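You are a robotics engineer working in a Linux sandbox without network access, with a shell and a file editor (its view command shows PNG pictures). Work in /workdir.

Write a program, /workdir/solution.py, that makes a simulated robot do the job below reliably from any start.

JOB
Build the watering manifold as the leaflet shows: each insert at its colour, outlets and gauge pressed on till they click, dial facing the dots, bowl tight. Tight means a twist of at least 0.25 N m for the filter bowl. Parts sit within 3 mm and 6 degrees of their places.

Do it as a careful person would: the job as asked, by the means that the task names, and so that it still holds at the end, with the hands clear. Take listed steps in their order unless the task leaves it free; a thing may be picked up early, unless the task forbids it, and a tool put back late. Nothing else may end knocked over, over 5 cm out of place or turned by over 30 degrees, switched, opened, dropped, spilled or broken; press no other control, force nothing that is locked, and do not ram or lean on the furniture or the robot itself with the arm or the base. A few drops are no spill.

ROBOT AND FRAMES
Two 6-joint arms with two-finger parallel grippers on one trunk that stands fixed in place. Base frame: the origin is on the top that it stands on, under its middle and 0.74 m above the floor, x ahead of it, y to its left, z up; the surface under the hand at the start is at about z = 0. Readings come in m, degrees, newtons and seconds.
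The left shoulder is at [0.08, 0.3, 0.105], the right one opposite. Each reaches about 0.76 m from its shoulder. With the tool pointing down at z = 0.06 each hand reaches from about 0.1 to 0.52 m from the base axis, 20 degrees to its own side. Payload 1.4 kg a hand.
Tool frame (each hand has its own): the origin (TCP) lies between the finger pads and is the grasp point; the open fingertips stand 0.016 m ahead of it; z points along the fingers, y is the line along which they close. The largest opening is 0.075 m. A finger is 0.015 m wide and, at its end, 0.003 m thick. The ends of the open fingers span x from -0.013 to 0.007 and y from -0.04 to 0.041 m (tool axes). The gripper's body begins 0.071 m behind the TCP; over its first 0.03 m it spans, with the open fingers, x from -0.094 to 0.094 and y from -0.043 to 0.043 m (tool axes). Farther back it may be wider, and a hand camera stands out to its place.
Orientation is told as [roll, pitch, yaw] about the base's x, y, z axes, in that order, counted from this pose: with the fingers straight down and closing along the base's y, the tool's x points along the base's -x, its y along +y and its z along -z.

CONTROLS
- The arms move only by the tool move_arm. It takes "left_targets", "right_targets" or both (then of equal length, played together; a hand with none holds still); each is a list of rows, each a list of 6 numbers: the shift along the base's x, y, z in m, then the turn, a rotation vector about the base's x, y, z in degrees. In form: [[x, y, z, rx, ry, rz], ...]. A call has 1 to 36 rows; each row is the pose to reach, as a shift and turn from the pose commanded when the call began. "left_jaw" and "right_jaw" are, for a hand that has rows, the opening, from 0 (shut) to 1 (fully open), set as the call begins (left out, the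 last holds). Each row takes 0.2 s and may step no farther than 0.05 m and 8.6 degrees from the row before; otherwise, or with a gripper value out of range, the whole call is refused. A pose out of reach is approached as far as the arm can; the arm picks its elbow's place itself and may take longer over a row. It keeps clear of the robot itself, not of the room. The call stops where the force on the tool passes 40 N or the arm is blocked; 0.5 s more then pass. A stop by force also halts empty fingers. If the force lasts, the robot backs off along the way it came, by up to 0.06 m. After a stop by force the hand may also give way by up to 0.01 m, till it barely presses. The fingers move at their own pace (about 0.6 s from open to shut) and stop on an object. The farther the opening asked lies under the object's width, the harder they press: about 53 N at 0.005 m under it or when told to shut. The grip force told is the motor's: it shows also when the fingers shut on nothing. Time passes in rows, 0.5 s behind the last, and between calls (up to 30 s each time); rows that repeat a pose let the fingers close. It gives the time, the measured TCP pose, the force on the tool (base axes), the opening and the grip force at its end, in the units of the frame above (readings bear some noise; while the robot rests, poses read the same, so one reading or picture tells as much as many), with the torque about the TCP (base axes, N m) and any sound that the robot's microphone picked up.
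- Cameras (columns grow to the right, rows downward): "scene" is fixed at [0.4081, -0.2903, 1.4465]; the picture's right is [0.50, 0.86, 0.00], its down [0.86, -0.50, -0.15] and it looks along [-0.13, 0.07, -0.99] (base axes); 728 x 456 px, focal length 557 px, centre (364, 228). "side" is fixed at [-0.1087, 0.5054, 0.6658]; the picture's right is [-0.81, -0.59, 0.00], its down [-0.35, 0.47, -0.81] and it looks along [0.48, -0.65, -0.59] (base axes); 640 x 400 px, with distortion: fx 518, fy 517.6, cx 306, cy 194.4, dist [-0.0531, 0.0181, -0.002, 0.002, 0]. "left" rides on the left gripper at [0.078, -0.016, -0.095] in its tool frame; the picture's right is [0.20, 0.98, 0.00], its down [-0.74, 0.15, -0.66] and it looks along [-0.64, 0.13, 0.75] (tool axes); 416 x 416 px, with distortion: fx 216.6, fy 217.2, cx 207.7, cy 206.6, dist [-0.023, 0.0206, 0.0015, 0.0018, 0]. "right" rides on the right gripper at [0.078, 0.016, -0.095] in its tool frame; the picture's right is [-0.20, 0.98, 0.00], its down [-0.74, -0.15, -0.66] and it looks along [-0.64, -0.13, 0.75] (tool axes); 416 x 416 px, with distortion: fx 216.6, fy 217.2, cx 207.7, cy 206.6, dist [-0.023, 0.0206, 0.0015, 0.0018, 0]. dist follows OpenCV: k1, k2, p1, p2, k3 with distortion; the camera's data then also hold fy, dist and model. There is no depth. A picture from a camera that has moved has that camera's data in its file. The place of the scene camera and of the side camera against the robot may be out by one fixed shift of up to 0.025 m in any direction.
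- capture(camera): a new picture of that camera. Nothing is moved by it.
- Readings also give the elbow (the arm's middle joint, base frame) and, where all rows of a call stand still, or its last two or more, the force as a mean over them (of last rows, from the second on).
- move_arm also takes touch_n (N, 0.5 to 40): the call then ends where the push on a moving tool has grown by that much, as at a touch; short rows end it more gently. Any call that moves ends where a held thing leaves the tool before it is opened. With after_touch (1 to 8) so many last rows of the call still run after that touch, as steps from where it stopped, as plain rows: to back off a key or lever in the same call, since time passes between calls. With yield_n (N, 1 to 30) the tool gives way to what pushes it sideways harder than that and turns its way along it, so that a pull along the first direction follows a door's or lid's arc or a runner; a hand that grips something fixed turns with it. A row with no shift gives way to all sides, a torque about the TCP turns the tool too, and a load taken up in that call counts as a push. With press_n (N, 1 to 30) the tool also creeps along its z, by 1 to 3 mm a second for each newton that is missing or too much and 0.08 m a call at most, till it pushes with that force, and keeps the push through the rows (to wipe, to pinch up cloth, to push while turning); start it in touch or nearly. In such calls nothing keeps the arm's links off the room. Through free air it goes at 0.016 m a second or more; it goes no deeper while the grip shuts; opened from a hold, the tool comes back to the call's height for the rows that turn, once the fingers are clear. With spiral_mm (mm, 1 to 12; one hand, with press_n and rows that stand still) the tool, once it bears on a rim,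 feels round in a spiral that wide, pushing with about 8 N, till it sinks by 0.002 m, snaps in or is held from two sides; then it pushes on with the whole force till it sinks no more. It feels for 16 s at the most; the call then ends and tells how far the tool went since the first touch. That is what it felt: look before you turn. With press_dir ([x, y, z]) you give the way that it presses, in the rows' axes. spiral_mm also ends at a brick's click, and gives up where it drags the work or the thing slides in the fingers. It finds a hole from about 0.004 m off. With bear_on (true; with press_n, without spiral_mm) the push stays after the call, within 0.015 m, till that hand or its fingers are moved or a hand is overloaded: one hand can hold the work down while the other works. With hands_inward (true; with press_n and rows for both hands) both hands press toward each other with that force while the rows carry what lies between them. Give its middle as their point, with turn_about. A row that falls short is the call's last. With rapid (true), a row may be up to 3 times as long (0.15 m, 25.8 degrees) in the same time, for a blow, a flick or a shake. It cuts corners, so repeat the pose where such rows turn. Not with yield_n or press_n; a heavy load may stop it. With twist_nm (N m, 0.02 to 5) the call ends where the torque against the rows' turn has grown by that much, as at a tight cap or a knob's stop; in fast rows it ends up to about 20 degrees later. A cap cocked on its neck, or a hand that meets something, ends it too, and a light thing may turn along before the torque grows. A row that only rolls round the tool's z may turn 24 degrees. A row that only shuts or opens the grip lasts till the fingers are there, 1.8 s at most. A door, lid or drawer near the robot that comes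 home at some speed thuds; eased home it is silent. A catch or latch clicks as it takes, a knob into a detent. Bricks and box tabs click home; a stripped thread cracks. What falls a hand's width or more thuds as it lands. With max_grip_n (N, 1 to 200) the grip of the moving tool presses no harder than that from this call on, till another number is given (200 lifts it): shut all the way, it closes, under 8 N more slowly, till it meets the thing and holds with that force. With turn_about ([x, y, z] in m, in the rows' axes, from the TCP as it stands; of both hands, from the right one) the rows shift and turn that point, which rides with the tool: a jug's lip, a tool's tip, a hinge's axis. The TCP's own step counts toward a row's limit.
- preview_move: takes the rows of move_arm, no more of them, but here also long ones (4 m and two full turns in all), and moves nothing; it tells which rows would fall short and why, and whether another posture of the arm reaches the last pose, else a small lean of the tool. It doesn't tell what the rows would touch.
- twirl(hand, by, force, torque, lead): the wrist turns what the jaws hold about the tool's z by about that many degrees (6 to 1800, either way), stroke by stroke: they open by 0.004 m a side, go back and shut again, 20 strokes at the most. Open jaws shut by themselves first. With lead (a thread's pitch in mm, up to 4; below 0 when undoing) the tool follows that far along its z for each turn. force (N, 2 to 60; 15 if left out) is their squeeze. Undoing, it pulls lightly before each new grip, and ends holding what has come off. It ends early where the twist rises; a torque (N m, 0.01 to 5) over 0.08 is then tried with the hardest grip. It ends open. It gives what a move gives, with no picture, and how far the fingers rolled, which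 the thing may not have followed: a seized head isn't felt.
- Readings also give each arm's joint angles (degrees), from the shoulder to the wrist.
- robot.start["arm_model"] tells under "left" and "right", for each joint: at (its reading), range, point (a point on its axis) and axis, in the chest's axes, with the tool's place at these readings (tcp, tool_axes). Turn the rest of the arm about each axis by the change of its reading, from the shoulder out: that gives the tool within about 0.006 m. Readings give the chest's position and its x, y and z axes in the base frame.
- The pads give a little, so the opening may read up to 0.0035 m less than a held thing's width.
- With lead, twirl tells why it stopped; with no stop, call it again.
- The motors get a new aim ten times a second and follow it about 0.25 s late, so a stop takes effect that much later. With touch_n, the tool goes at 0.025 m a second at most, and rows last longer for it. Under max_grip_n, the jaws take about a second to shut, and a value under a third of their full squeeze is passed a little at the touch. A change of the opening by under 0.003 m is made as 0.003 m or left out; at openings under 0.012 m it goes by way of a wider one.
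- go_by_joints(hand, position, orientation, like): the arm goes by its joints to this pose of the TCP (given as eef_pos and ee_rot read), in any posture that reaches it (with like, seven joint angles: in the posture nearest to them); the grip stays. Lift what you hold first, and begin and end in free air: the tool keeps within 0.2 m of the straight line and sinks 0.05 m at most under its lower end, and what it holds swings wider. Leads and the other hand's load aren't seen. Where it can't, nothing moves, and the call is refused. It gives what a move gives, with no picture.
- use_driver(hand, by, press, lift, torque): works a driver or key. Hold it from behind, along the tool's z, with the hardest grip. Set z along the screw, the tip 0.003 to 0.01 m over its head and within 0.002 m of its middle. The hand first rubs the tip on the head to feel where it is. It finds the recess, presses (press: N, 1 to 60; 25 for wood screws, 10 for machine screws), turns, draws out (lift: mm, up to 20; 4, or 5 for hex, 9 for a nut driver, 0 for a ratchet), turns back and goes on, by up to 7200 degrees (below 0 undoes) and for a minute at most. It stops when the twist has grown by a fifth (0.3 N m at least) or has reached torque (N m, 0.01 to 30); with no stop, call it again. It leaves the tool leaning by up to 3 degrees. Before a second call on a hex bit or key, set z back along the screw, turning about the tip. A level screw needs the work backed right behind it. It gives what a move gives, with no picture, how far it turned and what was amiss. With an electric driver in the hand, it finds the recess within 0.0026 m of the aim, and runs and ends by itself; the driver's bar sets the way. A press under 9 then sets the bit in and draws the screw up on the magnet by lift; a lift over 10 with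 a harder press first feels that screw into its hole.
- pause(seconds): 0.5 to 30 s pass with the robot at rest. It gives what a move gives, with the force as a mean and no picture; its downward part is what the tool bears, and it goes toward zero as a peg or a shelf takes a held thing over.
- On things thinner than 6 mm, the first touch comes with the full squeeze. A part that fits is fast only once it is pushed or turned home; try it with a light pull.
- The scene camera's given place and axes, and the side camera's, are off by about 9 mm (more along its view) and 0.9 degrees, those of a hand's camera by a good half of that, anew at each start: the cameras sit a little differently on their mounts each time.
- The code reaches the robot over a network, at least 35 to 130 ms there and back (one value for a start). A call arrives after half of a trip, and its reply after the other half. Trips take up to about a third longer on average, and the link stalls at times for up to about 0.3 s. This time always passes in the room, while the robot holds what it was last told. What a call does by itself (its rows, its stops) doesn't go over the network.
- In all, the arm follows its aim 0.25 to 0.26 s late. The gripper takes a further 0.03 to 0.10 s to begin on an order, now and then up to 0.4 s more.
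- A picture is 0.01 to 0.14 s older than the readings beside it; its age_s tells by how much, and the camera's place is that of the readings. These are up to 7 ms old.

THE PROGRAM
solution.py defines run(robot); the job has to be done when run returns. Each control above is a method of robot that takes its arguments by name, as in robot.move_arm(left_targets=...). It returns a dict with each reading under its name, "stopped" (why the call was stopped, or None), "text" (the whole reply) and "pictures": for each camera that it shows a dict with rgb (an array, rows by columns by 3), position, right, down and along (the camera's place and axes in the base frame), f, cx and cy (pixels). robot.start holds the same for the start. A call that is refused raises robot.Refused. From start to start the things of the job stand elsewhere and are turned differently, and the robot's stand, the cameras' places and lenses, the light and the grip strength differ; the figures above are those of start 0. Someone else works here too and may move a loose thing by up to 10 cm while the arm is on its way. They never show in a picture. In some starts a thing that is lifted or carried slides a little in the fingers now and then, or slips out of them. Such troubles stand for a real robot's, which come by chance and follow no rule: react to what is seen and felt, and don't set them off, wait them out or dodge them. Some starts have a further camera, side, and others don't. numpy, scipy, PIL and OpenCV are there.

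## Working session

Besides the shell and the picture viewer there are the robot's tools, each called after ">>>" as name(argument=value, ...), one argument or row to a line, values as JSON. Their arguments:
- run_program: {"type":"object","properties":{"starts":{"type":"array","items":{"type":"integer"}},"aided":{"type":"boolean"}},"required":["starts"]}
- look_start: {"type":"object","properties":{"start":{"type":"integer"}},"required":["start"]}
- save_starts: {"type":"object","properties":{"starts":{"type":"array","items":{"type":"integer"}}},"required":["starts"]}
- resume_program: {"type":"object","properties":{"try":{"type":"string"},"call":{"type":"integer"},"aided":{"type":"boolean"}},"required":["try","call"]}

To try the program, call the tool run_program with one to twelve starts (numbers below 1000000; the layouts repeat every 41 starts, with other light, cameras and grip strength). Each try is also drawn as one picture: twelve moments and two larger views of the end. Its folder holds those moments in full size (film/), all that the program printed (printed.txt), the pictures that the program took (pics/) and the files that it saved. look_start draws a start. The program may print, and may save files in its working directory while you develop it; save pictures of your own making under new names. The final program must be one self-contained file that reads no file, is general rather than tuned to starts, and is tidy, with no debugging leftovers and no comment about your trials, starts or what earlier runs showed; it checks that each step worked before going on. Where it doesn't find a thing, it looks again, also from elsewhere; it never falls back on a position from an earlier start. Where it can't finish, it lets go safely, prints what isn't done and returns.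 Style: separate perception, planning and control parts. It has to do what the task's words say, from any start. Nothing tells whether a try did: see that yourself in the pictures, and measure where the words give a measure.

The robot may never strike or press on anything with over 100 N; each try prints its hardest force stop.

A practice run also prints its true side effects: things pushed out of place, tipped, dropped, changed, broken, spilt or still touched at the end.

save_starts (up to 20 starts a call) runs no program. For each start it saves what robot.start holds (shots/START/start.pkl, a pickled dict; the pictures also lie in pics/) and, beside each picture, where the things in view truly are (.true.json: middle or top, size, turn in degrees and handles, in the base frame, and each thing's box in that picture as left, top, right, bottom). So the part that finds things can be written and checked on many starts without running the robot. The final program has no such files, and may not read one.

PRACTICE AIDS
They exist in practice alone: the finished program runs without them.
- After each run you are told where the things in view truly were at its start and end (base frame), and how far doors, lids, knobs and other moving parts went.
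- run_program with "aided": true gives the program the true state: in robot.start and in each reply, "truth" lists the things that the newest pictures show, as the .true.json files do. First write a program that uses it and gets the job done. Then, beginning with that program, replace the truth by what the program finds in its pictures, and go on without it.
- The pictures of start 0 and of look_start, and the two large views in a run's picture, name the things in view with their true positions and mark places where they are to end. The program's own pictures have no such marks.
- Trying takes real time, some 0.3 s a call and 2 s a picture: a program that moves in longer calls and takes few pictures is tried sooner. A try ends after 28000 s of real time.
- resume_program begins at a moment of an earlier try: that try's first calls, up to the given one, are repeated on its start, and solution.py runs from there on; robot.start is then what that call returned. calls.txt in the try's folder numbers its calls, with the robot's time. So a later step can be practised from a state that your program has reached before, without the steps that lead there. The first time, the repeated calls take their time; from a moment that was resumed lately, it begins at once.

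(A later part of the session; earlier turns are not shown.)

```bash
cd /workdir && sed -n 1131,1680p solution.py
```

```text
def sight_thing(view, kind, point, things):
    """Readings of a thing of this kind that shows near the point: one for each stance, the best first."""
    size = length(np.ptp(SHAPES[kind].points, axis=0))
    pixel = length(view.eye - point) / view.focal[0]
    cell, reach = max(size / 36, 0.7 * pixel), 6 + size / (3 if kind == "strip" else 4)
    levels = [(z, False) for z in tops_under(point, things, 30)] if kind in PARTS else [(0.0, False)]
    if kind == "ring" and rests_on_wood(view, point):
        levels = [(RING_REST, False)]
    holes = [hole for hole in sockets(kind, things) if length((hole - point)[:2]) < 45]
    levels += [(hole[2], True) for hole in holes[:1]]
    best = {}
    for z, sunk in levels:
        shape = Thing(kind, np.eye(4), sunk).shape
        ways = [(shift(z=z) @ pose, likely) for pose, likely in stances(kind) if not sunk or lean(pose) < 1]
        middles = [place(pose, shape.middle) for pose, _ in ways]
        poses = [shift(*view.on_plane(view.project([point]), middle[2])[0] - middle) @ pose
                 for middle, (pose, _) in zip(middles, ways)]
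        for (score, pose), (_, likely) in zip(match(view, shape, poses, reach, cell, False), ways):
            thing, stance = Thing(kind, pose, sunk), (z, sunk, round(lean(pose)))
            if sunk:
                fits = min(length(hole - pose[:3, 3]) for hole in holes) < 3 + 1.5 * pixel
            else:
                fits = kind not in PARTS or z in (RING_REST, *tops_under(thing.middle, things, pixel))
            score *= (likely * (1.1 if sunk or z == RING_REST else 0.85 if z else 1)) ** min(pixel / 2, 1)
            if fits and score > (best[stance].score if stance in best else 0):
                best[stance] = Sighting(thing, score)
    sightings = sorted(best.values(), key=lambda seen: -seen.score)
    sightings = [seen for seen in sightings[:4 if pixel < SHARP else 1] if seen.score > 0.5 * sightings[0].score]
    for thing in (seen.thing for seen in sightings if len(stances(kind)) > 1):
        turned = [nudged(thing.pose, (0, 0, 0, 0, 0, yaw), thing.middle) for yaw in (0, -3, 3, -6, 6, -9, 9)]
        thing.pose = match(view, thing.shape, turned, 2 * cell, cell)[0][1]
    return sightings


def sight_again(view, thing):
    """A reading of a thing in about the pose that it was known to have."""
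    score, pose = match(view, thing.shape, [thing.pose], 8, 1)[0]
    return Sighting(Thing(thing.kind, pose, thing.sunk), score)


def is_there(view, thing):
    quality, share = agreement(view, thing.shape, thing.pose)
    return share > 0.5 and quality > TELLTALES[thing.kind][2]


def rules_out(thing, other):
    """Whether a part takes up the room of a part of another kind that was less surely seen."""
    if thing.kind == other.kind or not {thing.kind, other.kind} <= PARTS.keys() - {"ring"} or other.mounted:
        return False
    gaps = (Room(first.solids).gaps(second.middle[None]).min() for first, second in ((thing, other), (other, thing)))
    return thing.share > np.clip(other.share, 0.7, 0.8) and min(gaps) < 0


def best_reading(view, things, known, close):
    """The likeliest of several readings of one thing, or None. In a close picture it is the edges that choose."""
    rivals = [Thing(thing.kind, thing.pose, thing.sunk, grain=length(thing.middle - view.eye) / view.focal[0])
              for thing in things if is_there(view, thing) and stands_out(view, thing.shape, thing.pose)]
    rivals = [thing for thing in rivals if not close or thing.grain < SHARP and refine(view, thing, known)]
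    for thing in rivals:
        thing.rivals = rivals
    return max(rivals, key=lambda thing: thing.share + 0.05 * (thing is rivals[0]) - oddness(thing), default=None)


def find_things(view, wanted, known, area, close):
    """Finds up to so many things of each wanted kind, the plainest first, and marks them in the view.

    A thing that a close picture bears out only weakly comes last, and counts only where one was expected.
    """
    found, weak, missing = [], [], dict(wanted)
    recalled = [sight_again(view, thing) for thing in known if close and thing.kind in wanted and not thing.mounted
                and thing.grain < SHARP and view.sees(thing.middle)[0]]

    def accept(thing):
        found.append(thing)
        missing[thing.kind] -= 1
        explain(view, thing, 1.5)

    for _ in range(2):
        groups = [sight_thing(view, kind, point, known)
                  for kind, count in missing.items() if count > 0 for point in blobs(view, kind, area, count + 2)]
        groups = sorted(filter(None, groups), key=lambda group: -group[0].score) + [[seen] for seen in recalled]
        for first, *others in ([seen.thing for seen in group] for group in groups):
            others += [seen.thing for seen in recalled if seen.thing.kind == first.kind and seen.thing is not first
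                       and length(view.project(seen.thing.middle) - view.project(first.middle)) < 15]
            thing = best_reading(view, [first, *others], known, close) if missing[first.kind] > 0 else None
            if thing is not None and close and thing.share < 0.6:
                weak.append(thing)
            elif thing is not None:
                accept(thing)
        if not found:
            break
    for thing in sorted(weak, key=lambda thing: -thing.share):
        expected = any(old.kind == thing.kind and length(old.middle - thing.middle) < 30 for old in known)
        if expected and missing[thing.kind] > 0 and is_there(view, thing):
            accept(thing)
    return found


SHARP = 1.6     # mm to a pixel
RESTING, PROPPED = spread((6, 6, 0.3), (0.2, 0.2, 8)), spread((6, 6, 0.5), 12)


def is_propped(thing):
    """Whether it neither stands nor lies flat."""
    heights = np.abs(thing.pose[2, 1:3] if thing.kind == "gauge" else thing.pose[2, 2:3])
    return bool(((heights > 0.09) & (heights < 0.995)).any())


def oddness(thing):
    """A cost for resting in a way that is rare: leaning, upside down, or on top of something."""
    if thing.kind not in PARTS:
        return 0.0
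    is_insert = thing.kind in COLOURS
    return 0.1 * is_propped(thing) + is_insert * (0.2 * (lean(thing.pose) > 135) + 0.1 * (thing.middle[2] > 24))


def ribs_uppermost(view, pose):
    """A bowl's pose, turned end for end if its ribs show at the end that was taken for its smooth mouth."""
    angles = (heading(place(inverse(pose), view.eye)) + np.linspace(-55, 55, 45)) * RAD
    ribbing = []
    for heights in (np.arange(9.0, 17), np.arange(61.0, 69)):
        points = np.dstack(np.broadcast_arrays(25 * np.cos(angles), 25 * np.sin(angles), heights[:, None]))
        pixels = view.project(place(pose, points))
        shown = sample(view.open, pixels, 0).min(0) > 0.99
        bends = np.abs(np.diff(np.log(sample(view.rgb, pixels).mean((0, 2)) + 10), 2))
        ribbing.append(np.r_[bends[shown[2:] & shown[:-2]], 0].mean())
    return pose if ribbing[1] > ribbing[0] else pose @ shift(z=77) @ turn(0, 180)


def facing(view, pose):
    """How squarely the camera looks at a gauge's dial (1) or at its back (-1)."""
    return -unit(place(inverse(pose), view.eye) - (0, 0, 45))[1]


def dial_as_seen(view, pose):
    """A gauge's pose, turned about if the face that shows is printed but was taken for the back, or the reverse."""
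    side = np.sign(facing(view, pose))
    across, up = np.meshgrid(*[np.arange(-20, 20.1, 0.8)] * 2)
    pixels = view.project(place(pose, np.dstack(np.broadcast_arrays(across, -10 * side, 45 + up))))
    brightness = cv2.GaussianBlur(np.log(sample(view.rgb, pixels).mean(2) + 10), (0, 0), 1)
    inner = (np.hypot(across, up) < 13) & (sample(view.open, pixels, 0) > 0.99)
    printing = np.r_[np.abs(brightness - cv2.GaussianBlur(brightness, (0, 0), 2))[inner], 0].mean()
    return pose if (printing > 0.015) == (side > 0) else pose @ turn(2, 180)


def fit_propped(view, shape, pose, floor):
    """Fits a thing that may be tipped in any way, with its lowest point at the floor's height."""
    sight = place(pose, shape.middle) - view.eye
    for reach in (5, 4, 3, 2, 2, 2):
        rise = floor - place(pose, shape.points)[:, 2].min()
        fit = fit_shape(view, shape, shift(*sight * rise / sight[2]) @ pose, PROPPED, reaches=(reach,))
        pose = fit.pose
    return fit


def fit_resting(view, shape, pose, props):
    """Fits a thing as it rests by itself or, if that is plainly better, as it leans on one of the props."""
    level = fit_shape(view, shape, pose, RESTING, reaches=(4, 3, 2, 2))
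    if not 0.25 < level.share < 0.8 or props.gaps(place(level.pose, shape.points)).min() > 5:
        return level
    floor, middle = place(pose, shape.points)[:, 2].min(), place(level.pose, shape.middle)
    tips = [np.zeros(3), *(20 * sign * np.cross(UP, level.pose[:3, 2]) for sign in (1, -1) if level.share < 0.62)]
    propped = max((fit_propped(view, shape, nudged(level.pose, np.r_[0, 0, 0, tip], middle), floor) for tip in tips),
                  key=lambda fit: fit.share)
    return propped if propped.share > level.share + 0.12 and propped.share > 0.55 else level


def refine(view, thing, known):
    """Fits a thing to the edges of a close picture. False if they don't bear it out."""
    fit = fit_shape(view, thing.shape, thing.pose, RESTING, reaches=(4, 3, 2))
    if thing.kind == "bowl":
        fit.pose = ribs_uppermost(view, fit.pose)
    if thing.kind == "gauge" and abs(facing(view, fit.pose)) > 0.4:
        fit.pose = dial_as_seen(view, fit.pose)
    if thing.kind in PARTS:
        props = Room([solid for other in known if length(other.middle - thing.middle) > 15 or other.kind != thing.kind
                      for solid in other.solids])
        fit = fit_resting(view, thing.shape, fit.pose, props)
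    thing.pose, thing.share = fit.pose, fit.share
    return fit.share > 0.4 and fit.support > 12


def refit(view, shape, pose, prior, starts, poor=0.7, good=0.0):
    """Fits a thing that is expected at the pose. If the fit's share is poor, it tries the steps from there.

    Even then the thing stays where it was expected in all that the picture doesn't tell.
    """
    fit = fit_shape(view, shape, pose, prior, reaches=(5, 3, 2, 2))
    if fit.share < poor:
        others = [fit_shape(view, shape, nudged(pose, step, place(pose, shape.middle)), prior, reaches=(5, 3, 2))
                  for step in starts]
        other = max(others, key=lambda candidate: candidate.support)
        other = fit_shape(view, shape, other.pose, prior / 9, reaches=(2, 2, 2), expected=pose)
        fit = other if other.support > 1.2 * fit.support + 4 and other.share > good else fit
    return fit


def sight_load(view, shape, tool, hold, in_doubt):
    """Where a part is between the fingers, in which it may have slid or tipped."""
    steps = itertools.product((-5, 0, 5), (-4, 0, 4, 8), (-14, 0, 14))
    starts = [np.r_[tool[:3, :3] @ (x, 0, z), tool[:3, 1] * tip] for x, z, tip in steps]
    return refit(view, shape, tool @ hold, spread((1.2, 0.4, 1.2), (1, 2, 1), tool), starts, 0.8 if in_doubt else 0.5, 0.55)


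def sight_placed(view, part):
    """Where a part is that was last seen resting near its pose."""
    starts = [np.r_[x, y, 0, 0, 0, 0] for x in (-5, 0, 5) for y in (-5, 0, 5)]
    tipping = 3 if is_propped(part) else 0.7
    return refit(view, part.shape, part.pose, spread((3, 3, 1.2), (tipping, tipping, 4)), starts)


def bears_out(view, part, fit):
    """Whether both the edges and the colours show the part where it was fitted."""
    return fit.share > 0.3 and fit.support > 15 and agreement(view, part.shape, fit.pose)[0] > -0.3


def cross_check(view, thing):
    """Gives a thing that one of its readings which a picture from another side bears out best."""
    def merit(reading):
        fit = sight_placed(view, reading)
        apart = length(gap(reading.pose, fit.pose, reading.shape.middle)[:3])
        return reading.share + fit.share - apart / 12 - oddness(reading)

    best = max(thing.rivals, key=merit)
    thing.pose, thing.sunk = best.pose, best.sunk


def sight_seated(view, kind, home):
    """Where a part is that was put into its seat, in which it may stand too high, or turned."""
    shape = Thing(kind, home, kind in PEGS).shape
    starts = [np.r_[0, 0, z, 0, 0, yaw] for z in (0, -4, 4, 8, 12) for yaw in range(0, 180 if kind == "gauge" else 1, 22)]
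    fit = refit(view, shape, home, spread((0.5, 0.5, 6), (2, 2, 30)), starts)
    if kind == "gauge":
        local = inverse(home) @ fit.pose
        upright = fit_shape(view, shape, home @ flat(0, 0, heading(local[:, 0]), local[2, 3]),
                            spread((0.7, 0.7, 6), (0.4, 0.4, 30)), reaches=(4, 3, 2, 2))
        fit = upright if upright.share > fit.share - 0.12 else fit
        if abs(facing(view, fit.pose)) > 0.4:
            fit.pose = dial_as_seen(view, fit.pose)
    return fit


class World:
    """What is known to be on the bench. A part that is in a hand is not in it."""

    def __init__(self, board):
        self.things = [Thing("board", board)]
        self.overviews = []
        self.phantoms = []          # what an overview seemed to show, but close pictures didn't

    @property
    def board(self):
        return self.things[0].pose

    def loose(self, kind):
        return [thing for thing in self.things if thing.kind == kind and not thing.mounted]

    def mounted(self):
        """The points of each mounted part, in the board's frame."""
        return [place(inverse(self.board), thing.points) for thing in self.things if thing.mounted]

    def solids(self, without=None):
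        return [solid for thing in self.things if thing is not without for solid in thing.solids]

    def unblocked(self, view, part):
        """The view with those parts hidden that stand between the eye and this one."""
        sights = np.linspace(part.points[::8], view.eye, 40).reshape(-1, 3)
        for thing in self.things:
            beside = thing.kind in PARTS and length((thing.middle - part.middle)[:2]) > 20
            if beside and Room(thing.solids).gaps(sights).min() < 0:
                view = view.without(thing.points)
        return view

    def forget(self, thing):
        self.things = [other for other in self.things if other is not thing]

    def forget_bench(self):
        """Forgets the parts that lie on the bench, so that they are found anew."""
        self.things = [thing for thing in self.things if thing.kind not in PARTS or thing.middle[2] > BODY_TOP]
        self.phantoms = []

    def doubt(self, thing):
        """Forgets a thing that close pictures didn't show, and keeps the overview from finding it again."""
        self.forget(thing)
        if thing.grain > SHARP:
            self.phantoms.append(thing)

    def move(self, pose):
        for thing in self.things + self.overviews:
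            thing.pose = pose @ thing.pose

    def survey(self, view):
        """Takes in a picture of the whole bench."""
        explain(view, self.things[0], 1)
        for kind in LARGE:
            thing = find_large(view, kind, self.board)
            if thing is not None:
                self.things = [other for other in self.things if other.kind != kind] + [thing]
                explain(view, thing, 8)
        for thing in self.phantoms:
            explain(view, thing, 3)
        self.observe(view, place(self.board, (50, 50, 0)), 620, close=False)
        for kind in TELLTALES:
            for surplus in self.loose(kind)[:-max(self.missing(kind), 1)]:
                self.forget(surplus)
        self.overviews = [*self.overviews[-3:], view]

    def seen_bare(self, points):
        """Whether the latest overview that shows the bench around each point has nothing unknown there."""
        bare = np.zeros(len(points), bool)
        for view in self.overviews:
            shown, cluttered = (sample(cv2.blur(mask.astype(np.float32), (25, 25)), view.project(points), 0)
                                for mask in (view.open, ~view.bare() * view.fresh))
            bare = (bare | (shown > 0.95)) & (cluttered < 0.05)
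        return bare

    def missing(self, kind):
        """How many things of a kind are loose, here or in a hand."""
        return PARTS.get(kind, 1) - sum(thing.mounted and thing.kind == kind for thing in self.things)

    def observe(self, view, centre, reach, close=True):
        """Takes in what a picture shows within reach of the centre."""
        area, margin = (centre[:2] - reach, centre[:2] + reach), 5 if close else 2
        hide_surroundings(view, self.board)
        for thing in self.things:
            if thing.mounted or thing.kind not in TELLTALES:
                explain(view, thing, margin)
        self.things = [thing for thing in self.things if not self.has_gone(view, thing)]
        for thing in self.things:
            if close and view.sees(thing.points).mean() < 0.5 and length(thing.middle - centre) > 30:
                explain(view, thing, margin)
        for kinds in (("strip", "holder"), (*PARTS, "rest")):
            found = find_things(view, {kind: self.missing(kind) for kind in kinds}, self.things, area, close)
            for thing in found:
                self.merge(thing)
            self.things = [old for old in self.things if not any(rules_out(thing, old) for thing in found)]
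            for thing in self.things:
                if thing.kind in kinds:
                    explain(view, thing, margin)

    def has_gone(self, view, thing):
        """Whether the picture plainly shows that a loose thing is not where it was."""
        if thing.mounted or thing.kind not in TELLTALES or not view.sees(thing.middle)[0]:
            return False
        pixel = length(thing.middle - view.eye) / view.focal[0]
        sight = np.linspace(thing.middle, view.eye, 60)[1:]
        if pixel > 1.5 * thing.grain + 1 or Room(self.solids(thing)).gaps(sight).min() < 5:
            return False
        _, pose = match(view, thing.shape, [thing.pose], 4 + 4 * max(pixel, thing.grain), max(pixel, 1))[0]
        return agreement(view, thing.shape, thing.pose)[1] > 0.7 and not is_there(view, Thing(thing.kind, pose, thing.sunk))

    def merge(self, thing):
        """Adds a sighting, unless a sharper one of the same thing is known."""
        apart = {old: length((old.middle - thing.middle)[:2]) for old in self.loose(thing.kind)}
        if not any(old.grain < 0.6 * thing.grain and way < 5 * thing.grain for old, way in apart.items()):
            same = max(22, np.ptp(thing.shape.points[:, 0]) / 3)
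            self.things = [old for old in self.things if apart.get(old, np.inf) > same] + [thing]


# ======================================================================================
# Planning
# ======================================================================================

# ----- The room that the robot takes. -----

def lattice(low, high, spacing):
    """Points on the faces of a box."""
    lines = [np.linspace(a, b, int(np.ceil((b - a) / spacing)) + 1) for a, b in zip(low, high)]
    points = np.array(list(itertools.product(*lines)))
    return points[(np.isclose(points, low) | np.isclose(points, high)).any(1)]


@functools.lru_cache(maxsize=None)
def hand_points(side, narrowest, widest):
    """Points of the hand in the tool frame, for a range of openings, and a margin for each."""
    points = []
    for z in (16, 13, 9, 4, -2, -9, -17, -26, -38, -51, -64):
        back = max(-7 - (FINGER_TIP - z) * 88 / 67, -95)
        outer = widest / 2 + np.interp(-z, -FINGER_Z, FINGER_THICK)
        for x in np.linspace(back, 7, int((7 - back) / (4.5 + (FINGER_TIP - z) / 8)) + 2):
            points += [(x, sign * y, z) for sign in (-1, 1) for y in {narrowest / 2, widest / 2, outer}]
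    aside = 16 if side == "right" else -16
    camera = [(x, aside + y, z) for x, z in ((86, -86), (101, -108), (90, -125), (62, -102), (35, -115))
              for y in (-18, 0, 18)]
    points = np.vstack([points, lattice((-92, -45, -130), (4, 45, -71), 20), camera])
    return points, 1 + 6 * np.minimum((FINGER_TIP - points[:, 2]) / 90, 1)


def limb_points(links):
    """Centres of balls of LIMB_RADIUS that hold the elbow, the forearm, the wrist and the motor that juts from it."""
    elbow, crank = links[2][:3, 3], place(links[2], (-60, 0, 60))
    wrist = place(links[3], [(0, 0, 74), (-40, 0, 74), (-80, 0, 62), (-80, 0, 86)])
    underside = place(links[1], [(50, 0, 264), (45, 0, 200)])
    return np.vstack([elbow, np.linspace(crank, links[3][:3, 3], 4), wrist, place(links[5], (0, 0, 30)), underside])


LIMB_RADIUS = 42.0


def to_segment(points, start, end):
    line = end - start
    return length(points - start - np.outer(np.clip((points - start) @ line / (line @ line), 0, 1), line))


def fixed_solids(board):
    """The walls, the arms' feet and the mast between them."""
    solids = [Solid(shift(*point), np.array([radius, radius, 45.0]), True)
              for point, radius in zip(MAST, (55, 40, 40, 40, 40, 40, 40, 90, 90))]
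    solids += [Solid(board @ shift(*(WORK_AREA[1] + 130) * side), np.array([*(2000 - 1900 * side), 2000.0]))
               for side in np.eye(2)]
    for x, y, _ in ARM_BASE.values():
        solids += [Solid(shift(x, y, 10), np.array([42.0, 105, 12])),
                   Solid(shift(x, y, 80), np.array([90.0, 90, 80]), True)]
    return solids


def arm_solids(side, joints):
    links = link_poses(side, joints)
    balls = np.vstack([np.linspace(links[1][:3, 3], links[2][:3, 3], 4), limb_points(links)])
    return [Solid(shift(*ball), np.full(3, LIMB_RADIUS + 12), True) for ball in balls] + [
        Solid(links[-1] @ shift(-44, 0, -57), np.array([62.0, 70, 83])),
        Solid(links[-1] @ shift(60, 0, -105), np.array([55.0, 45, 35]))]


def clearances(arm, room, joints, hand):
    """Height of the hand over the bench, and the gaps of hand and arm to the room and to itself."""
    links = arm.calibration.foot @ link_poses(arm.side, joints + arm.calibration.error(joints))
    local, margins = hand
    points, limbs = place(links[-1], local), limb_points(links)
    own = min(to_segment(points, links[1][:3, 3], links[2][:3, 3]).min(), to_segment(points, *limbs[[1, 4]]).min())
    gaps = np.r_[room.gaps(points, margins), room.gaps(limbs, LIMB_RADIUS), own - LIMB_RADIUS]
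    return min((points[:, 2] - margins).min(), limbs[:, 2].min() - LIMB_RADIUS), gaps


def least_gap(arm, room, tool, hand):
    """The room that the arm has with its tool at this pose; far below zero if it doesn't reach there."""
    joints = arm.joints_for(tool)
    return clearances(arm, room, joints, hand)[1].min() if joint_margin(joints) > -1 else -np.inf


def backed(tool, way):
    """The pose so many mm up from this one, in the plane of the pads, so that the fingers pass by a part."""
    return shift(*way * unit(UP - tool[2, 1] * tool[:3, 1])) @ tool


# ----- Routes through free air. -----

def raised(arm, joints, hand, height):
    """Joints that hold the hand's lowest point at the height, straight up if the arm can."""
    tool = arm.calibration.tool(joints)
    if place(tool, hand[0])[:, 2].min() >= height:
        return joints
    outward = unit((tool[:3, 3] - ARM_BASE[arm.side]) * (1, 1, 0))
    ways = itertools.product(range(0, 61, 5), range(-75, 151, 25))
    for tilt, back in sorted(ways, key=lambda way: way[0] + abs(way[1]) / 2):
        pose = nudged(tool, np.r_[-back * outward, tilt * np.cross(outward, UP)])
        option = arm.joints_for(shift(z=height - place(pose, hand[0])[:, 2].min()) @ pose)
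        if joint_margin(option) > 1:
            return option
    return joints


def is_free(arm, room, path, hand, wanted):
    """Whether the path keeps the wanted gap, or near its ends the gap that it has there."""
    steps = [path[0]]
    for start, end in zip(path, path[1:]):
        count = int(np.abs((end - start) * (1, 1, 1, 0.6, 0.5, 0.3)).max() / 2.5) + 1
        steps += list(np.linspace(start, end, count + 1)[1:])
    run = np.r_[0, np.cumsum(np.abs(np.diff(steps, axis=0)).max(1))]

    def least(joints):
        height, gaps = clearances(arm, room, joints, hand)
        return min(height, gaps.min())

    needed = np.minimum(wanted, np.minimum(least(steps[0]) + run / 2, least(steps[-1]) + (run[-1] - run) / 2) - 3)
    order = np.random.default_rng(0).permutation(len(steps))
    return all(least(steps[k]) >= needed[k] for k in order)


def plan_route(arm, room, goal, hand, cruise=95.0):
    """Joint waypoints from where the arm is to the goal: up, across and down. None if there is none."""
    start, random = arm.joints, np.random.default_rng(0)
    for wanted in (18, 8):
        for height in cruise + np.array([0, 35, 70, 120, 180]):
            first, last = raised(arm, start, hand, height), raised(arm, goal, hand, height)
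            path = [start, first, raised(arm, (first + last) / 2, hand, height), last, goal]
            if is_free(arm, room, path, hand, wanted):
                return path[1:]
        for scatter in np.linspace(5, 40, 120):
            first, last = (raised(arm, end, hand, random.uniform(0, cruise + 60)) for end in (start, goal))
            middle = np.clip((first + last) / 2 + random.normal(size=6) * scatter, JOINT_LOW + 3, JOINT_HIGH - 3)
            path = [start, first, raised(arm, middle, hand, cruise), last, goal]
            if is_free(arm, room, path, hand, wanted):
                return path[1:]
    return None


# ----- Places to look from and to wait at. -----

def stretch(joints):
    """A cost for an elbow that is nearly straight, where the arm sways and is hard to steer."""
    return np.maximum(48 - joints[..., 2], 0) / 8


OPEN_SPOTS = ((0.03, -0.36, 1), (0.03, -0.65, 1), (-0.5, -0.4, 1), (0.5, -0.4, 1))     # of a hand's picture, best first


def aimed(arm, point, tools, distances, spot=OPEN_SPOTS[0]):
    """Joints that put the point at a spot of the picture, and the lines of sight."""
    mount = arm.calibration.mount
    sights = tools[:, :3, :3] @ mount[:3, :3] @ unit(np.array(spot))
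    tools[:, :3, 3] = point - sights * distances[:, None] - tools[:, :3, :3] @ mount[:3, 3]
    return arm.joints_for(tools), sights


def viewpoints(arm, room, point, hand, distances=(170, 210, 260, 330), slant=0.0, avoid=None, axis=None):
    """Joint angles that show the point at about the slant from above, the handiest first.

    They keep away from the eye that is to be avoided, and look along the axis if one is given.
    """
    radial = heading(point - ARM_BASE[arm.side])
    options = np.array(list(itertools.product(distances, range(-105, 106, 15), range(-65, 36, 10), (-25, 0, 25))))
    tools = np.array([hand_pose(point, radial + yaw, pitch) @ turn(0, roll) for _, yaw, pitch, roll in options])
    for spot in OPEN_SPOTS:
        joints, sights = aimed(arm, point, tools, options[:, 0], spot)
        cost = (options[:, 0] / 50 + np.abs(np.arccos(-sights[:, 2]) / RAD - slant) / 12
                + length((joints - arm.joints) / 120) + np.abs(options[:, 3]) / 50 + stretch(joints))
        if avoid is not None:
            cost += 6 * np.exp(-length(sights - unit(point - avoid)) ** 2 / 0.25)
        if axis is not None:
            cost += 25 * np.maximum(0.6 - np.abs(sights @ axis), 0)
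        reachable = np.flatnonzero(joint_margin(joints) > 3)
        for k in reachable[np.argsort(cost[reachable])]:
            height, gaps = clearances(arm, room, joints[k], hand)
            ray = point - np.outer(np.arange(55, options[k, 0], 8), sights[k])
            if height > 45 and gaps.min() > 20 and room.gaps(ray).min() > 6:
                yield joints[k]


def calibration_views(arm, room, board, hand, seed, count=9):
    """Postures that show the board and differ much from one another, in the order of a short tour."""
    random = np.random.default_rng(seed)
    points = place(board, random.uniform((-240, -10, 30), (80, -10, 30), (4000, 3)))
    tools = np.array([hand_pose(point, heading(point - ARM_BASE[arm.side]) + random.uniform(-100, 100),
                                random.uniform(-55, 35)) @ turn(0, random.uniform(-30, 30)) for point in points])
    distances = np.linspace(170, 420, len(points))
    joints, sights = aimed(arm, points, tools, distances)
    options = []
```

```bash
cd /workdir && sed -n 1681,2180p solution.py
```

```text
    for k in np.flatnonzero((joint_margin(joints) > 5) & (stretch(joints) < 1) & (sights[:, 2] < -0.55)):
        if distances[k] > 300 and len(options) > 150:
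            break
        height, gaps = clearances(arm, room, joints[k], hand)
        if height > 85 and gaps.min() > 20:
            options.append(joints[k])
    if not options:
        return []
    options, weights = np.array(options), np.array([1.5, 1, 1, 1, 1.5, 0.6])
    plainest = np.argmin(np.abs(options[:, 4:]).sum(1) + np.abs(options[:, 1:4].sum(1) - 165))
    chosen = [options[plainest]]
    while len(chosen) < count:
        chosen.append(options[np.min([length((options - other) * weights) for other in chosen], axis=0).argmax()])
    tour = [chosen.pop(0)]
    while chosen:
        tour.append(chosen.pop(np.argmin(length(np.array(chosen) - tour[-1]))))
    return tour


def bench_grid(world, spacing, nearest, farthest, border):
    """Points of the work area, less a border, at such a distance from an arm's foot."""
    grid = np.dstack(np.meshgrid(np.arange(10.0, 720, spacing), np.arange(-760.0, 500, spacing), 0)).reshape(-1, 3)
    reach = np.min([length((grid - base)[:, :2]) for base in ARM_BASE.values()], axis=0)
    return grid[(within_work_area(world.board, grid) > border) & (reach > nearest) & (reach < farthest)]


def search_points(world, start):
    """Where to look for a lost part, from the start outward."""
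    large = Room([solid for thing in world.things if thing.kind in ("board", "leaflet", "case") for solid in thing.solids])
    points = [point for point in bench_grid(world, 150, 60, 640, 40) + 15 * UP if large.gaps(point[None]).min() > -20]
    return sorted([start, *points], key=lambda point: length(point - start))


def folded(swing):
    return np.array([swing, -35.0, 105, 80, 0, 0])


# ----- Where the parts go. -----

@dataclass(eq=False)
class Seat:
    """A part's place on the board, told by the height of its foot."""
    kind: str
    name: str
    x: float
    clear: float            # just over its place
    entered: float          # as deep as it goes without force, or as the hand takes it
    home: float
    tilt: float = 90.0      # the most that the hand may be tilted on it
    lead_in: float = 1.5    # how far under the clear height a peg has to be in line
    fast: bool = False      # whether the part in it has been pushed or turned home

    @property
    def caught(self):
        """The height under which a part has found its way in."""
        return min((self.clear + self.entered) / 2, self.entered + 14)

    def pose(self, board, height=None):
        return board @ shift(self.x, 0, self.home if height is None else height)

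    def holds(self, board, pose):
        """Whether a part at this pose stands in the seat, though perhaps not all the way down, or turned."""
        miss = gap(self.pose(board), pose)
        return length(miss[:2]) < 3.5 and miss[2] < self.clear - self.home - 1.5 and lean(pose) < 14

    def has_cocked(self, board, part):
        """Whether the part is a ring that is part of the way down the neck."""
        aside = length((part.middle - self.pose(board)[:3, 3])[:2])
        return part.kind == "ring" and aside < 6 and part.middle[2] < NECK_TOP + 1

    def is_filled(self, board, pose):
        miss = gap(self.pose(board), pose)
        return length(miss[:2]) < 3 and -3 < miss[2] < 2.1 and lean(pose) < 5 and (self.kind != "gauge" or abs(miss[5]) < 4)


def leaflet_steps():
    """The seats that each step of the leaflet fills."""
    ports = list(zip(COLOURS, PORT_X))
    return [[Seat(colour, f"{colour} insert", x, PORT_TOP, 52, 43) for colour, x in ports],
            [Seat("outlet", f"outlet at the {colour} dot", x, 71, 43, 42) for colour, x in ports],
            [Seat("ring", "seal ring", HEAD_X, NECK_TOP, 58, 42)],
            [Seat("screen", "filter screen", HEAD_X, NECK_TOP, 43, 42, lead_in=-0.8)],
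            [Seat("bowl", "filter bowl", HEAD_X, 115, 57, BOWL_HOME, tilt=26)],
            [Seat("gauge", "gauge", GAUGE_X, GAUGE_PORT_TOP, 47, 44)]]


def over_seat(seat, board, hold, mount, spin, height):
    """The tool's pose for a part at this height over its seat.

    A peg comes to its hole along the camera's line of sight, since a picture tells well what
    is in line, but not so well how far off it is.
    """
    tool = seat.pose(board, height) @ turn(2, spin) @ inverse(hold)
    if seat.kind in PEGS:
        sight = tool[:3, :3] @ (hold - mount)[:3, 3]
        slope = sight[:2] / max(-sight[2], length(sight[:2]))
        tool[:2, 3] -= slope * np.clip(height - seat.clear, -seat.lead_in, 4)
    return tool


def stroke_ends(arm, room, hand, tool_at, now):
    """The spins between which the hand can turn freely, to either side of the present one."""
    ends = []
    for step in (6, -6):
        spin = now
        while abs(spin - now) < 260:
            joints = arm.joints_for(tool_at(spin + step))
            if joint_margin(joints) < 3 or clearances(arm, room, joints, hand)[1].min() < 3:
                break
            spin += step
        ends.append(spin)
    return ends


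@dataclass(eq=False)
class Station:
    """A way for a part to rest. Any of the poses will do; the hand comes and goes from rise mm above."""
    poses: np.ndarray
    rise: float = 25.0
    cost: float = 0.0
    seat: Seat = None       # if the part is to be entered there


def spins(kind, pose):
    """The poses that look the same as this one."""
    return np.array([pose @ turn(2, angle) for angle in ([0] if kind == "gauge" else range(0, 360, 15))])


def free_spots(world, room, count=7):
    """Points of the bench with bare room around them, spread over where the arms reach well."""
    grid = bench_grid(world, 20, 170, 450, 120)
    free = np.array([room.gaps(point[None] + 10 * UP, enough=110).min() for point in grid])
    keep = (free > 62) & world.seen_bare(grid)
    merit = free - 0.05 * length(grid - world.board[:3, 3]) + 0.3 * np.minimum(within_work_area(world.board, grid), 240)
    grid, merit, spots = grid[keep], merit[keep], []
    while len(grid) and len(spots) < count:
        spots.append(grid[merit.argmax()])
        far = length(grid - spots[-1]) > 105
        grid, merit = grid[far], merit[far]
    return spots


def resting_stations(kind, spots, lying_too):
    """Where a part can be put down in order to take it again in another way."""
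    stations = []
    for x, y, _ in spots:
        if kind != "gauge":
            stations.append(Station(spins(kind, flat(x, y, 0)), cost=1.5))
        if lying_too and kind not in ("ring", "screen"):
            stations += [Station(spins(kind, lying(kind, x, y, yaw, 0, flip)), cost=2.0)
                         for yaw in range(0, 360, 30) for flip in range(1 + (kind == "gauge"))]
    return stations


def seat_stations(seat, board):
    """The seat as the end of a part's way and, for the gauge, as a stand in which it faces some other way."""
    depth = seat.entered if seat.kind == "ring" else seat.home
    pose, rise = seat.pose(board, depth), seat.clear - depth + 8
    stands = [Station(spins(seat.kind, pose @ turn(2, yaw)), rise, 2.0 * (yaw > 0), seat)
              for yaw in range(0, 360 if seat.kind == "gauge" else 1, 20)]
    return stands[0], stands[1:]


# ----- Grasps, and chains of them that bring a part to its place. -----

@dataclass(eq=False)
class Grasp:
    """hold is the part's pose in the tool frame."""
    hold: np.ndarray
    width: float
    opening: float
    cost: float = 0.0

    @property
    def tilt(self):
        """Of the hand against the part's axis; positive if that raises the camera."""
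        return np.arctan2(self.hold[0, 2], -self.hold[2, 2]) / RAD

    @property
    def hides_stem(self):
        """Whether the rim of a gauge that is held so stands between the camera and its stem."""
        return abs(self.hold[1, 1]) > 0.7 and self.tilt > -18


SHALLOW, TIP, PAD, HALFWAY, DEEP, DEEPEST = (0, 19), (1, 12.5), (-1, 10), (-1, 4), (-5, 0), (-9, -14)
ACROSS = (-70, -90, -110, 70, 90, 110)
TILTS = (0, -12, -24, -34, -42, -50, -58, 12, 24, 34, 40, 46, 54, *ACROSS, -122, -132, -141, 124)


def by_the_ends(tall, pad):
    return [(tall, shift(z=tall / 2) @ turn(0, way), pad, (0, 5, 10), 2) for way in (90, -90)]


# For each part: the width that is gripped, where on the part that is, which spot of the pads goes there,
# the hand's tilts, and a cost. The ring is soft, so it is taken by its wall. The costly grips get parts out
# of corners and from afar.
GRIPS = {
    **dict.fromkeys(COLOURS, [(17, shift(z=z), pad, TILTS, cost)
                              for z, pad, cost in ((20, PAD, 0), (21, TIP, 0.1), (24, TIP, 0.2))] + by_the_ends(28, PAD)),
    "outlet": [(30, shift(z=z), pad, TILTS, cost)
               for z, pad, cost in ((26, PAD, 0), (30, PAD, 0.1), (22, DEEP, 0.2), (28, TIP, 0.3))]
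              + [(30, shift(z=12), TIP, (-90, -110, -132, -141), 1)] + by_the_ends(54, HALFWAY),
    "ring": [(8.5, shift(0, y, 3), (0, FINGER_TIP), [0], 0) for y in (-23.7, 23.7)],
    "screen": [(24, shift(z=z), PAD, TILTS, cost) for z, cost in ((56, 0), (42, 0.1))],
    "bowl": [(49, shift(z=z), pad, TILTS, cost) for z, pad, cost in ((52, PAD, 0), (50, DEEP, 0.1), (45, DEEPEST, 0.2))]
            + [(49, shift(z=z), TIP, TILTS[13:], 1) for z in (28, 56)],
    "gauge": [(20, flat(0, 0, spin, 45), PAD, TILTS, 0) for spin in (0, 180)]
             + [(44, flat(0, 0, spin, 45), pad, TILTS, cost) for spin in (90, -90) for pad, cost in ((PAD, 0.3), (TIP, 0.4))]
             + [(44, shift(z=45) @ turn(1, skew) @ turn(2, spin), pad, tilts, cost)
                for skew in (-50, -25, 0, 25, 50) for spin in (90, -90)
                for pad, tilts, cost in ((TIP, ACROSS, 1), (SHALLOW, (-80, -90, -100, 80, 90, 100), 2))]
             + [(14, flat(0, 0, spin, 16), TIP, (90, 110), 1.5) for spin in (90, -90)],
}


@functools.lru_cache(maxsize=None)
def grasps_for(kind):
    grasps = []
    for width, spot, (x, z), tilts, cost in GRIPS[kind]:
        for tilt, (slack, extra) in itertools.product(tilts, ((13, 0), (7, 0.8))):
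            tool = spot @ DOWN @ turn(1, tilt) @ shift(-x, 0, -z)
            grasps.append(Grasp(inverse(tool), width, width + slack, cost + extra))
    return grasps


def between_fingers(hold, meant):
    """Where closing fingers put a part that lay a little off the hold that was meant."""
    middle = place(inverse(meant), (0, 0, 10))
    return nudged(meant, gap(meant, hold, middle) * (1, 0, 1, 0, 1, 0), (0, 0, 10))


@dataclass
class Transfer:
    """One pick and one put, each as the pose of the tool, and the cost of the chain that it begins."""
    arm: object
    grasp: Grasp
    pick: np.ndarray
    put: np.ndarray
    station: Station
    is_last: bool
    cost: float

    def spin(self, board):
        """How the part is turned against the board where it is put."""
        return heading((inverse(board) @ self.put @ self.grasp.hold)[:, 0])


def posture_costs(arm, station, grasps):
    """For each grasp and pose of a station: the tool's pose, the joints and how awkward they are."""
    tools = station.poses[None] @ np.array([inverse(grasp.hold) for grasp in grasps])[:, None]
    joints = arm.joints_for(tools)
    margin = np.minimum(joint_margin(joints), joint_margin(arm.joints_for(shift(z=station.rise) @ tools)))
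    cost = 1.5 * np.exp(-margin / 4) + np.abs(joints[..., 5]) / 400 + 3 * np.abs(tools[..., 2, 1]) + stretch(joints)
    if station.seat is not None:
        tilts = np.array([[grasp.tilt] for grasp in grasps])
        cost = cost + np.abs(tilts) / 60 + np.maximum(-tilts - 20, 0) / 25
        if station.seat.kind == "gauge":
            cost = cost + 1.5 * np.array([[grasp.hides_stem] for grasp in grasps])
        cost = np.where(np.abs(tilts) > station.seat.tilt, np.inf, cost)
    possible = (margin > 1.5) & (tools[..., 2, 2] < -0.4) & (np.abs(tools[..., 2, 1]) < 0.5)
    return tools, joints, np.where(possible, cost, np.inf)


def blindness(arm, room, station, tool):
    """A cost for something that stands between the hand's camera and the station's seat, or its part."""
    eye = (tool @ arm.calibration.mount)[:3, 3] + station.rise * UP
    if station.seat is None:
        return 2.5 * (room.gaps(np.linspace(place(tool, (0, 0, 4)), eye, 15)).min() < 0)
    return 1.0 * (room.gaps(np.linspace(np.r_[station.poses[0][:2, 3], station.seat.clear + 3], eye, 15)).min() < 0)


def overhang(arm, room, joints, hand):
    """A cost for something that is in the way as the hand rises from a posture."""
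    return 4.0 * any(clearances(arm, room, raised(arm, joints, hand, height), hand)[1].min() < 0 for height in (60, 110))


def plan_transfer(kind, stations, arms, rooms, give=0.0, held=None, regrasp=False):
    """The first transfer of the best chain from the first station to the last, or None.

    The chain is chosen by the cost of its postures; its clearances are then checked, and it
    is chosen anew until all its links have been checked. The hand may overlap things by give.
    If the part is held already, held is the arm and the grasp that the chain begins with; it
    may then fall the last few mm onto the bench. With regrasp, that grasp goes to no seat.
    """
    grasps = grasps_for(kind) + ([held[1]] if held else [])
    holds = list(itertools.product(range(len(arms)), range(len(grasps))))
    postures = [[posture_costs(arm, station, grasps) for arm in arms] for station in stations]
    costs = np.array([np.concatenate([cost.min(1) for _, _, cost in row]) for row in postures])
    hold_costs = np.array([2 + arms[a].reluctance + grasps[g].cost for a, g in holds])
    rest_costs = np.array([station.cost for station in stations])
    checked = {}
    if held:
        first = holds.index((arms.index(held[0]), len(grasps) - 1))
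        costs[0] = np.inf
        costs[0, first], checked[0, first] = 0, None
        costs[[regrasp and station.seat is not None for station in stations], first] = np.inf

    def check(node, hold):
        a, g = holds[hold]
        tools, joints, cost = (table[g] for table in postures[node][a])
        hand = hand_points(arms[a].side, grasps[g].width, grasps[g].opening)
        lowest = -0.3 - give / 3 if g < len(grasps_for(kind)) else -8
        costs[node, hold], checked[node, hold] = np.inf, None
        for k in np.argsort(cost):
            if cost[k] >= costs[node, hold] - 0.1:
                break
            height, gaps = clearances(arms[a], rooms[a], joints[k], hand)
            if height > lowest and gaps.min() > -give:
                total = cost[k] + np.exp(-gaps / 4).sum() + max(-height, 0) / 4
                total += blindness(arms[a], rooms[a], stations[node], tools[k])
                total += overhang(arms[a], rooms[a], joints[k], hand)
                if total < costs[node, hold]:
                    costs[node, hold], checked[node, hold] = total, tools[k]

    while True:
        to_go = np.r_[np.full(len(stations) - 1, np.inf), 0]
        for _ in range(4):
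            putting = costs + (to_go + rest_costs)[:, None]
            putting[0] = np.inf
            picking = costs + hold_costs + putting.min(0)
            to_go[:-1] = picking.min(1)[:-1]
        if np.isinf(to_go[0]):
            return None
        node, links = 0, []
        while node != len(stations) - 1 and len(links) < 10:
            hold = picking[node].argmin()
            links += [(node, hold), (putting[:, hold].argmin(), hold)]
            node = links[-1][0]
        unchecked = [link for link in links if link not in checked]
        if not unchecked:
            a, g = holds[links[0][1]]
            transfer = Transfer(arms[a], grasps[g], checked[links[0]], checked[links[1]], stations[links[1][0]],
                                len(links) == 2, to_go[0])
            return transfer
        for link in set(unchecked):
            check(*link)


def room_for(arm, arms, world, without=None):
    """What an arm has to keep clear of, with the other arm where it waits."""
    others = [solid for other in arms if other is not arm for solid in arm_solids(other.side, other.waiting)]
    return Room(fixed_solids(world.board) + others + world.solids(without))


def plan_part(part, seat, arms, world, held=None, regrasp=False):
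    """The next transfer on a part's way to its seat: straight there if that is handy, else by way of the bench."""
    rooms = [room_for(arm, arms, world, part) for arm in arms]
    first = Station(spins(part.kind, part.pose))
    last, stands = seat_stations(seat, world.board)
    best = plan_transfer(part.kind, [first, last], arms, rooms, 0, held, regrasp)
    if best is not None and best.cost < 8:
        return best
    spots = free_spots(world, rooms[0])
    for lying_too, give, enough in ((False, 0, 12), (True, 0, np.inf), (True, 2, np.inf), (True, 4, np.inf)):
        stations = [first, *resting_stations(part.kind, spots, lying_too), *stands, last]
        best = plan_transfer(part.kind, stations, arms, rooms, give, held, regrasp)
        if best is not None and best.cost < enough:
            break
    return best


def plan_put_down(part, arms, world, held):
    """A transfer that lays the held part on a free spot of the bench: at rest, or else as low as it goes. Or None."""
    rooms = [room_for(arm, arms, world, part) for arm in arms]
    spots = free_spots(world, rooms[0])
    tipped = [Thing(part.kind, hand_pose(np.zeros(3), 0, pitch) @ held[1].hold) for pitch in range(-45, 36, 10)]
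    tipped.sort(key=lambda thing: thing.middle[2] - thing.points[:, 2].min())
    lowered = [shift(*-thing.middle[:2], -thing.points[:, 2].min()) @ thing.pose for thing in tipped]
    unsteady = [Station(np.array([flat(x, y, yaw) @ pose for yaw in range(0, 360, 30)]))
                for pose in lowered for x, y, _ in spots]
    for station in resting_stations(part.kind, spots, True) + unsteady:
        transfer = plan_transfer(part.kind, [Station(spins(part.kind, part.pose)), station], arms, rooms, 2, held)
        if transfer is not None:
            return transfer
    return None


def roomier(room, hand, tool, least):
    """A level shift of at least so many mm, and little more, that gives the hand more room."""
    points = place(tool, hand[0])
    steps = np.vstack([circle(least + extra, count=16) for extra in (0, 1, 2)])
    return shift(*min(steps, key=lambda step: np.exp(-room.gaps(points + step, hand[1]) / 2).sum() + 0.1 * length(step)))


def first_free(arm, room, hand, options, least=3.0):
    """The first of the options, each a run of tool poses, that the arm can go through. None if there is none."""
    def is_clear(joints):
        height, gaps = clearances(arm, room, joints, hand)
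        return height > 0 and gaps.min() > least

    for tools in options:
        path = arm.joints_for(np.array(tools))
        if joint_margin(path).min() > 2 and stretch(path).max() < 3 and all(map(is_clear, path)):
            return tools
    return None


def plan_turn(arm, room, hand, pivot, angle):
    """Tool poses that turn the hand by the angle about the vertical through the pivot, either way round."""
    tool, ways = arm.tool, (angle, angle - 360 * np.sign(angle))
    steps = (np.linspace(0, way, int(abs(way) / 6) + 2)[1:] for way in ways)
    options = ([nudged(tool, np.r_[0, 0, 0, step * UP], pivot) for step in way] for way in steps)
    return first_free(arm, room, hand, options, 0)


def plan_rake(arm, room, part):
    """Tool poses that lay the shut fingers, turned on their side, over a far part and draw it in."""
    outward = unit((part.middle - ARM_BASE[arm.side]) * (1, 1, 0))
    tip = np.r_[part.middle[:2], max(part.points[:, 2].max() - 10, 8)]
    options = []
    for beyond, pitch, roll in itertools.product((40, 32, 24, 16, 10), (-56, -62, -68, -48, -40), (90, -90)):
        tool = hand_pose(tip + beyond * outward, heading(outward), pitch) @ turn(2, roll) @ shift(z=-FINGER_TIP)
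        options.append([shift(z=30) @ tool, tool, shift(*-(2 * beyond + 15) * outward) @ tool])
    return first_free(arm, room, hand_points(arm.side, 0, 0), options)


def plan_tamp(arm, room, seat, board, ring):
    """Tool poses that bring the fingertips down beside the neck, one of them onto the ring's high side."""
    hand, centre = hand_points(arm.side, TAMP_OPENING, TAMP_OPENING), seat.pose(board)[:3, 3]
    yaws = [heading(ring.pose[:, 2]) + side + skew for skew in (0, 20, -20, 40, -40, 60, -60) for side in (90, -90)]
    return first_free(arm, room, hand, ([hand_pose(centre + (FINGER_TIP + z) * UP, yaw, pitch) for z in (35, 26, 8)]
                                        for yaw in yaws for pitch in (0, -20)))


TAMP_OPENING = 46


# ======================================================================================
# Control
# ======================================================================================

PLAY = np.array([0.4, 0.5, 0.5, 0.25, 0.3, 0.3])    # how far each joint trails its command
STIFFNESS = np.array([80.0, 80, 80, 10, 10, 10])    # of each joint, N m per radian
BACKLASH = 0.16                                     # of the swing joint, unseen by its reading
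STALL = 3.0                                         # how far the tool stays behind once it is held up
ROW_SHIFT, ROW_TURN, CALL_ROWS = 42.0, 7.5, 36


def told_tool(reply, side):
    pose = shift(*np.array(reply[f"{side}_eef_pos"]) * 1000)
    pose[:3, :3] = Rotation.from_euler("xyz", reply[f"{side}_ee_rot"], degrees=True).as_matrix()
    return pose @ DOWN


class Setback(Exception):
    """A step went wrong, but may be tried again."""


class NoWay(Setback):
    """No arm can be brought to where it is needed."""


class Arm:
    """One arm with its hand and camera. Poses are true ones, by way of the calibration."""

    def __init__(self, robot, side):
        self.robot, self.side = robot, side
        self.read, self.slack = None, 0.0
        self.note(robot.start)
        self.aim = self.read        # the joint angles that are commanded
        self.adrift = False         # whether the aim is known only roughly
        self.trim = np.zeros(6)     # how much more than their play the joints have lately needed to be led by
        picture = robot.start["pictures"][side]
        self.calibration = Calibration(side, inverse(told_tool(robot.start, side)) @ told_camera(picture))
        mount = find_camera_mount([picture], self.calibration.mount, self.opening)
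        if mount is not None:
            self.calibration.set_mount(mount)
        self.waiting = self.joints
        self.clicks = 0
        self.reluctance = 0.0       # added to the cost of each transfer that this arm makes

    def note(self, reply):
        read = solve_joints(self.side, told_tool(reply, self.side))
        if np.isnan(read).any():
            swing, shoulder, _, elbow, wrist, bend, roll = reply[f"{self.side}_joint angles"]
            sign = 1 if self.side == "right" else -1
            read = np.array([sign * swing, shoulder, elbow, wrist, sign * (bend - 90), sign * roll])
        if self.read is not None:
            self.slack = np.clip(self.slack - (read[0] - self.read[0]), -BACKLASH, BACKLASH)
        self.read = read
        self.opening = reply[f"{self.side}_opening"] * 1000
        self.twist = reply[f"{self.side}_ft_torque"][2]
        return reply

    @property
    def joints(self):
        return self.read + (self.slack, 0, 0, 0, 0, 0)

    @property
    def tool(self):
        return self.calibration.tool(self.joints)

    def joints_for(self, tool):
        return self.calibration.readings_for(tool)

    def effects(self, point):
        """For each joint: how a degree of it shifts a point of the tool and turns the tool."""
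        tool = self.tool
        return np.array([gap(tool, self.calibration.tool(self.joints + 0.1 * step), point) * 10 for step in np.eye(6)])
```

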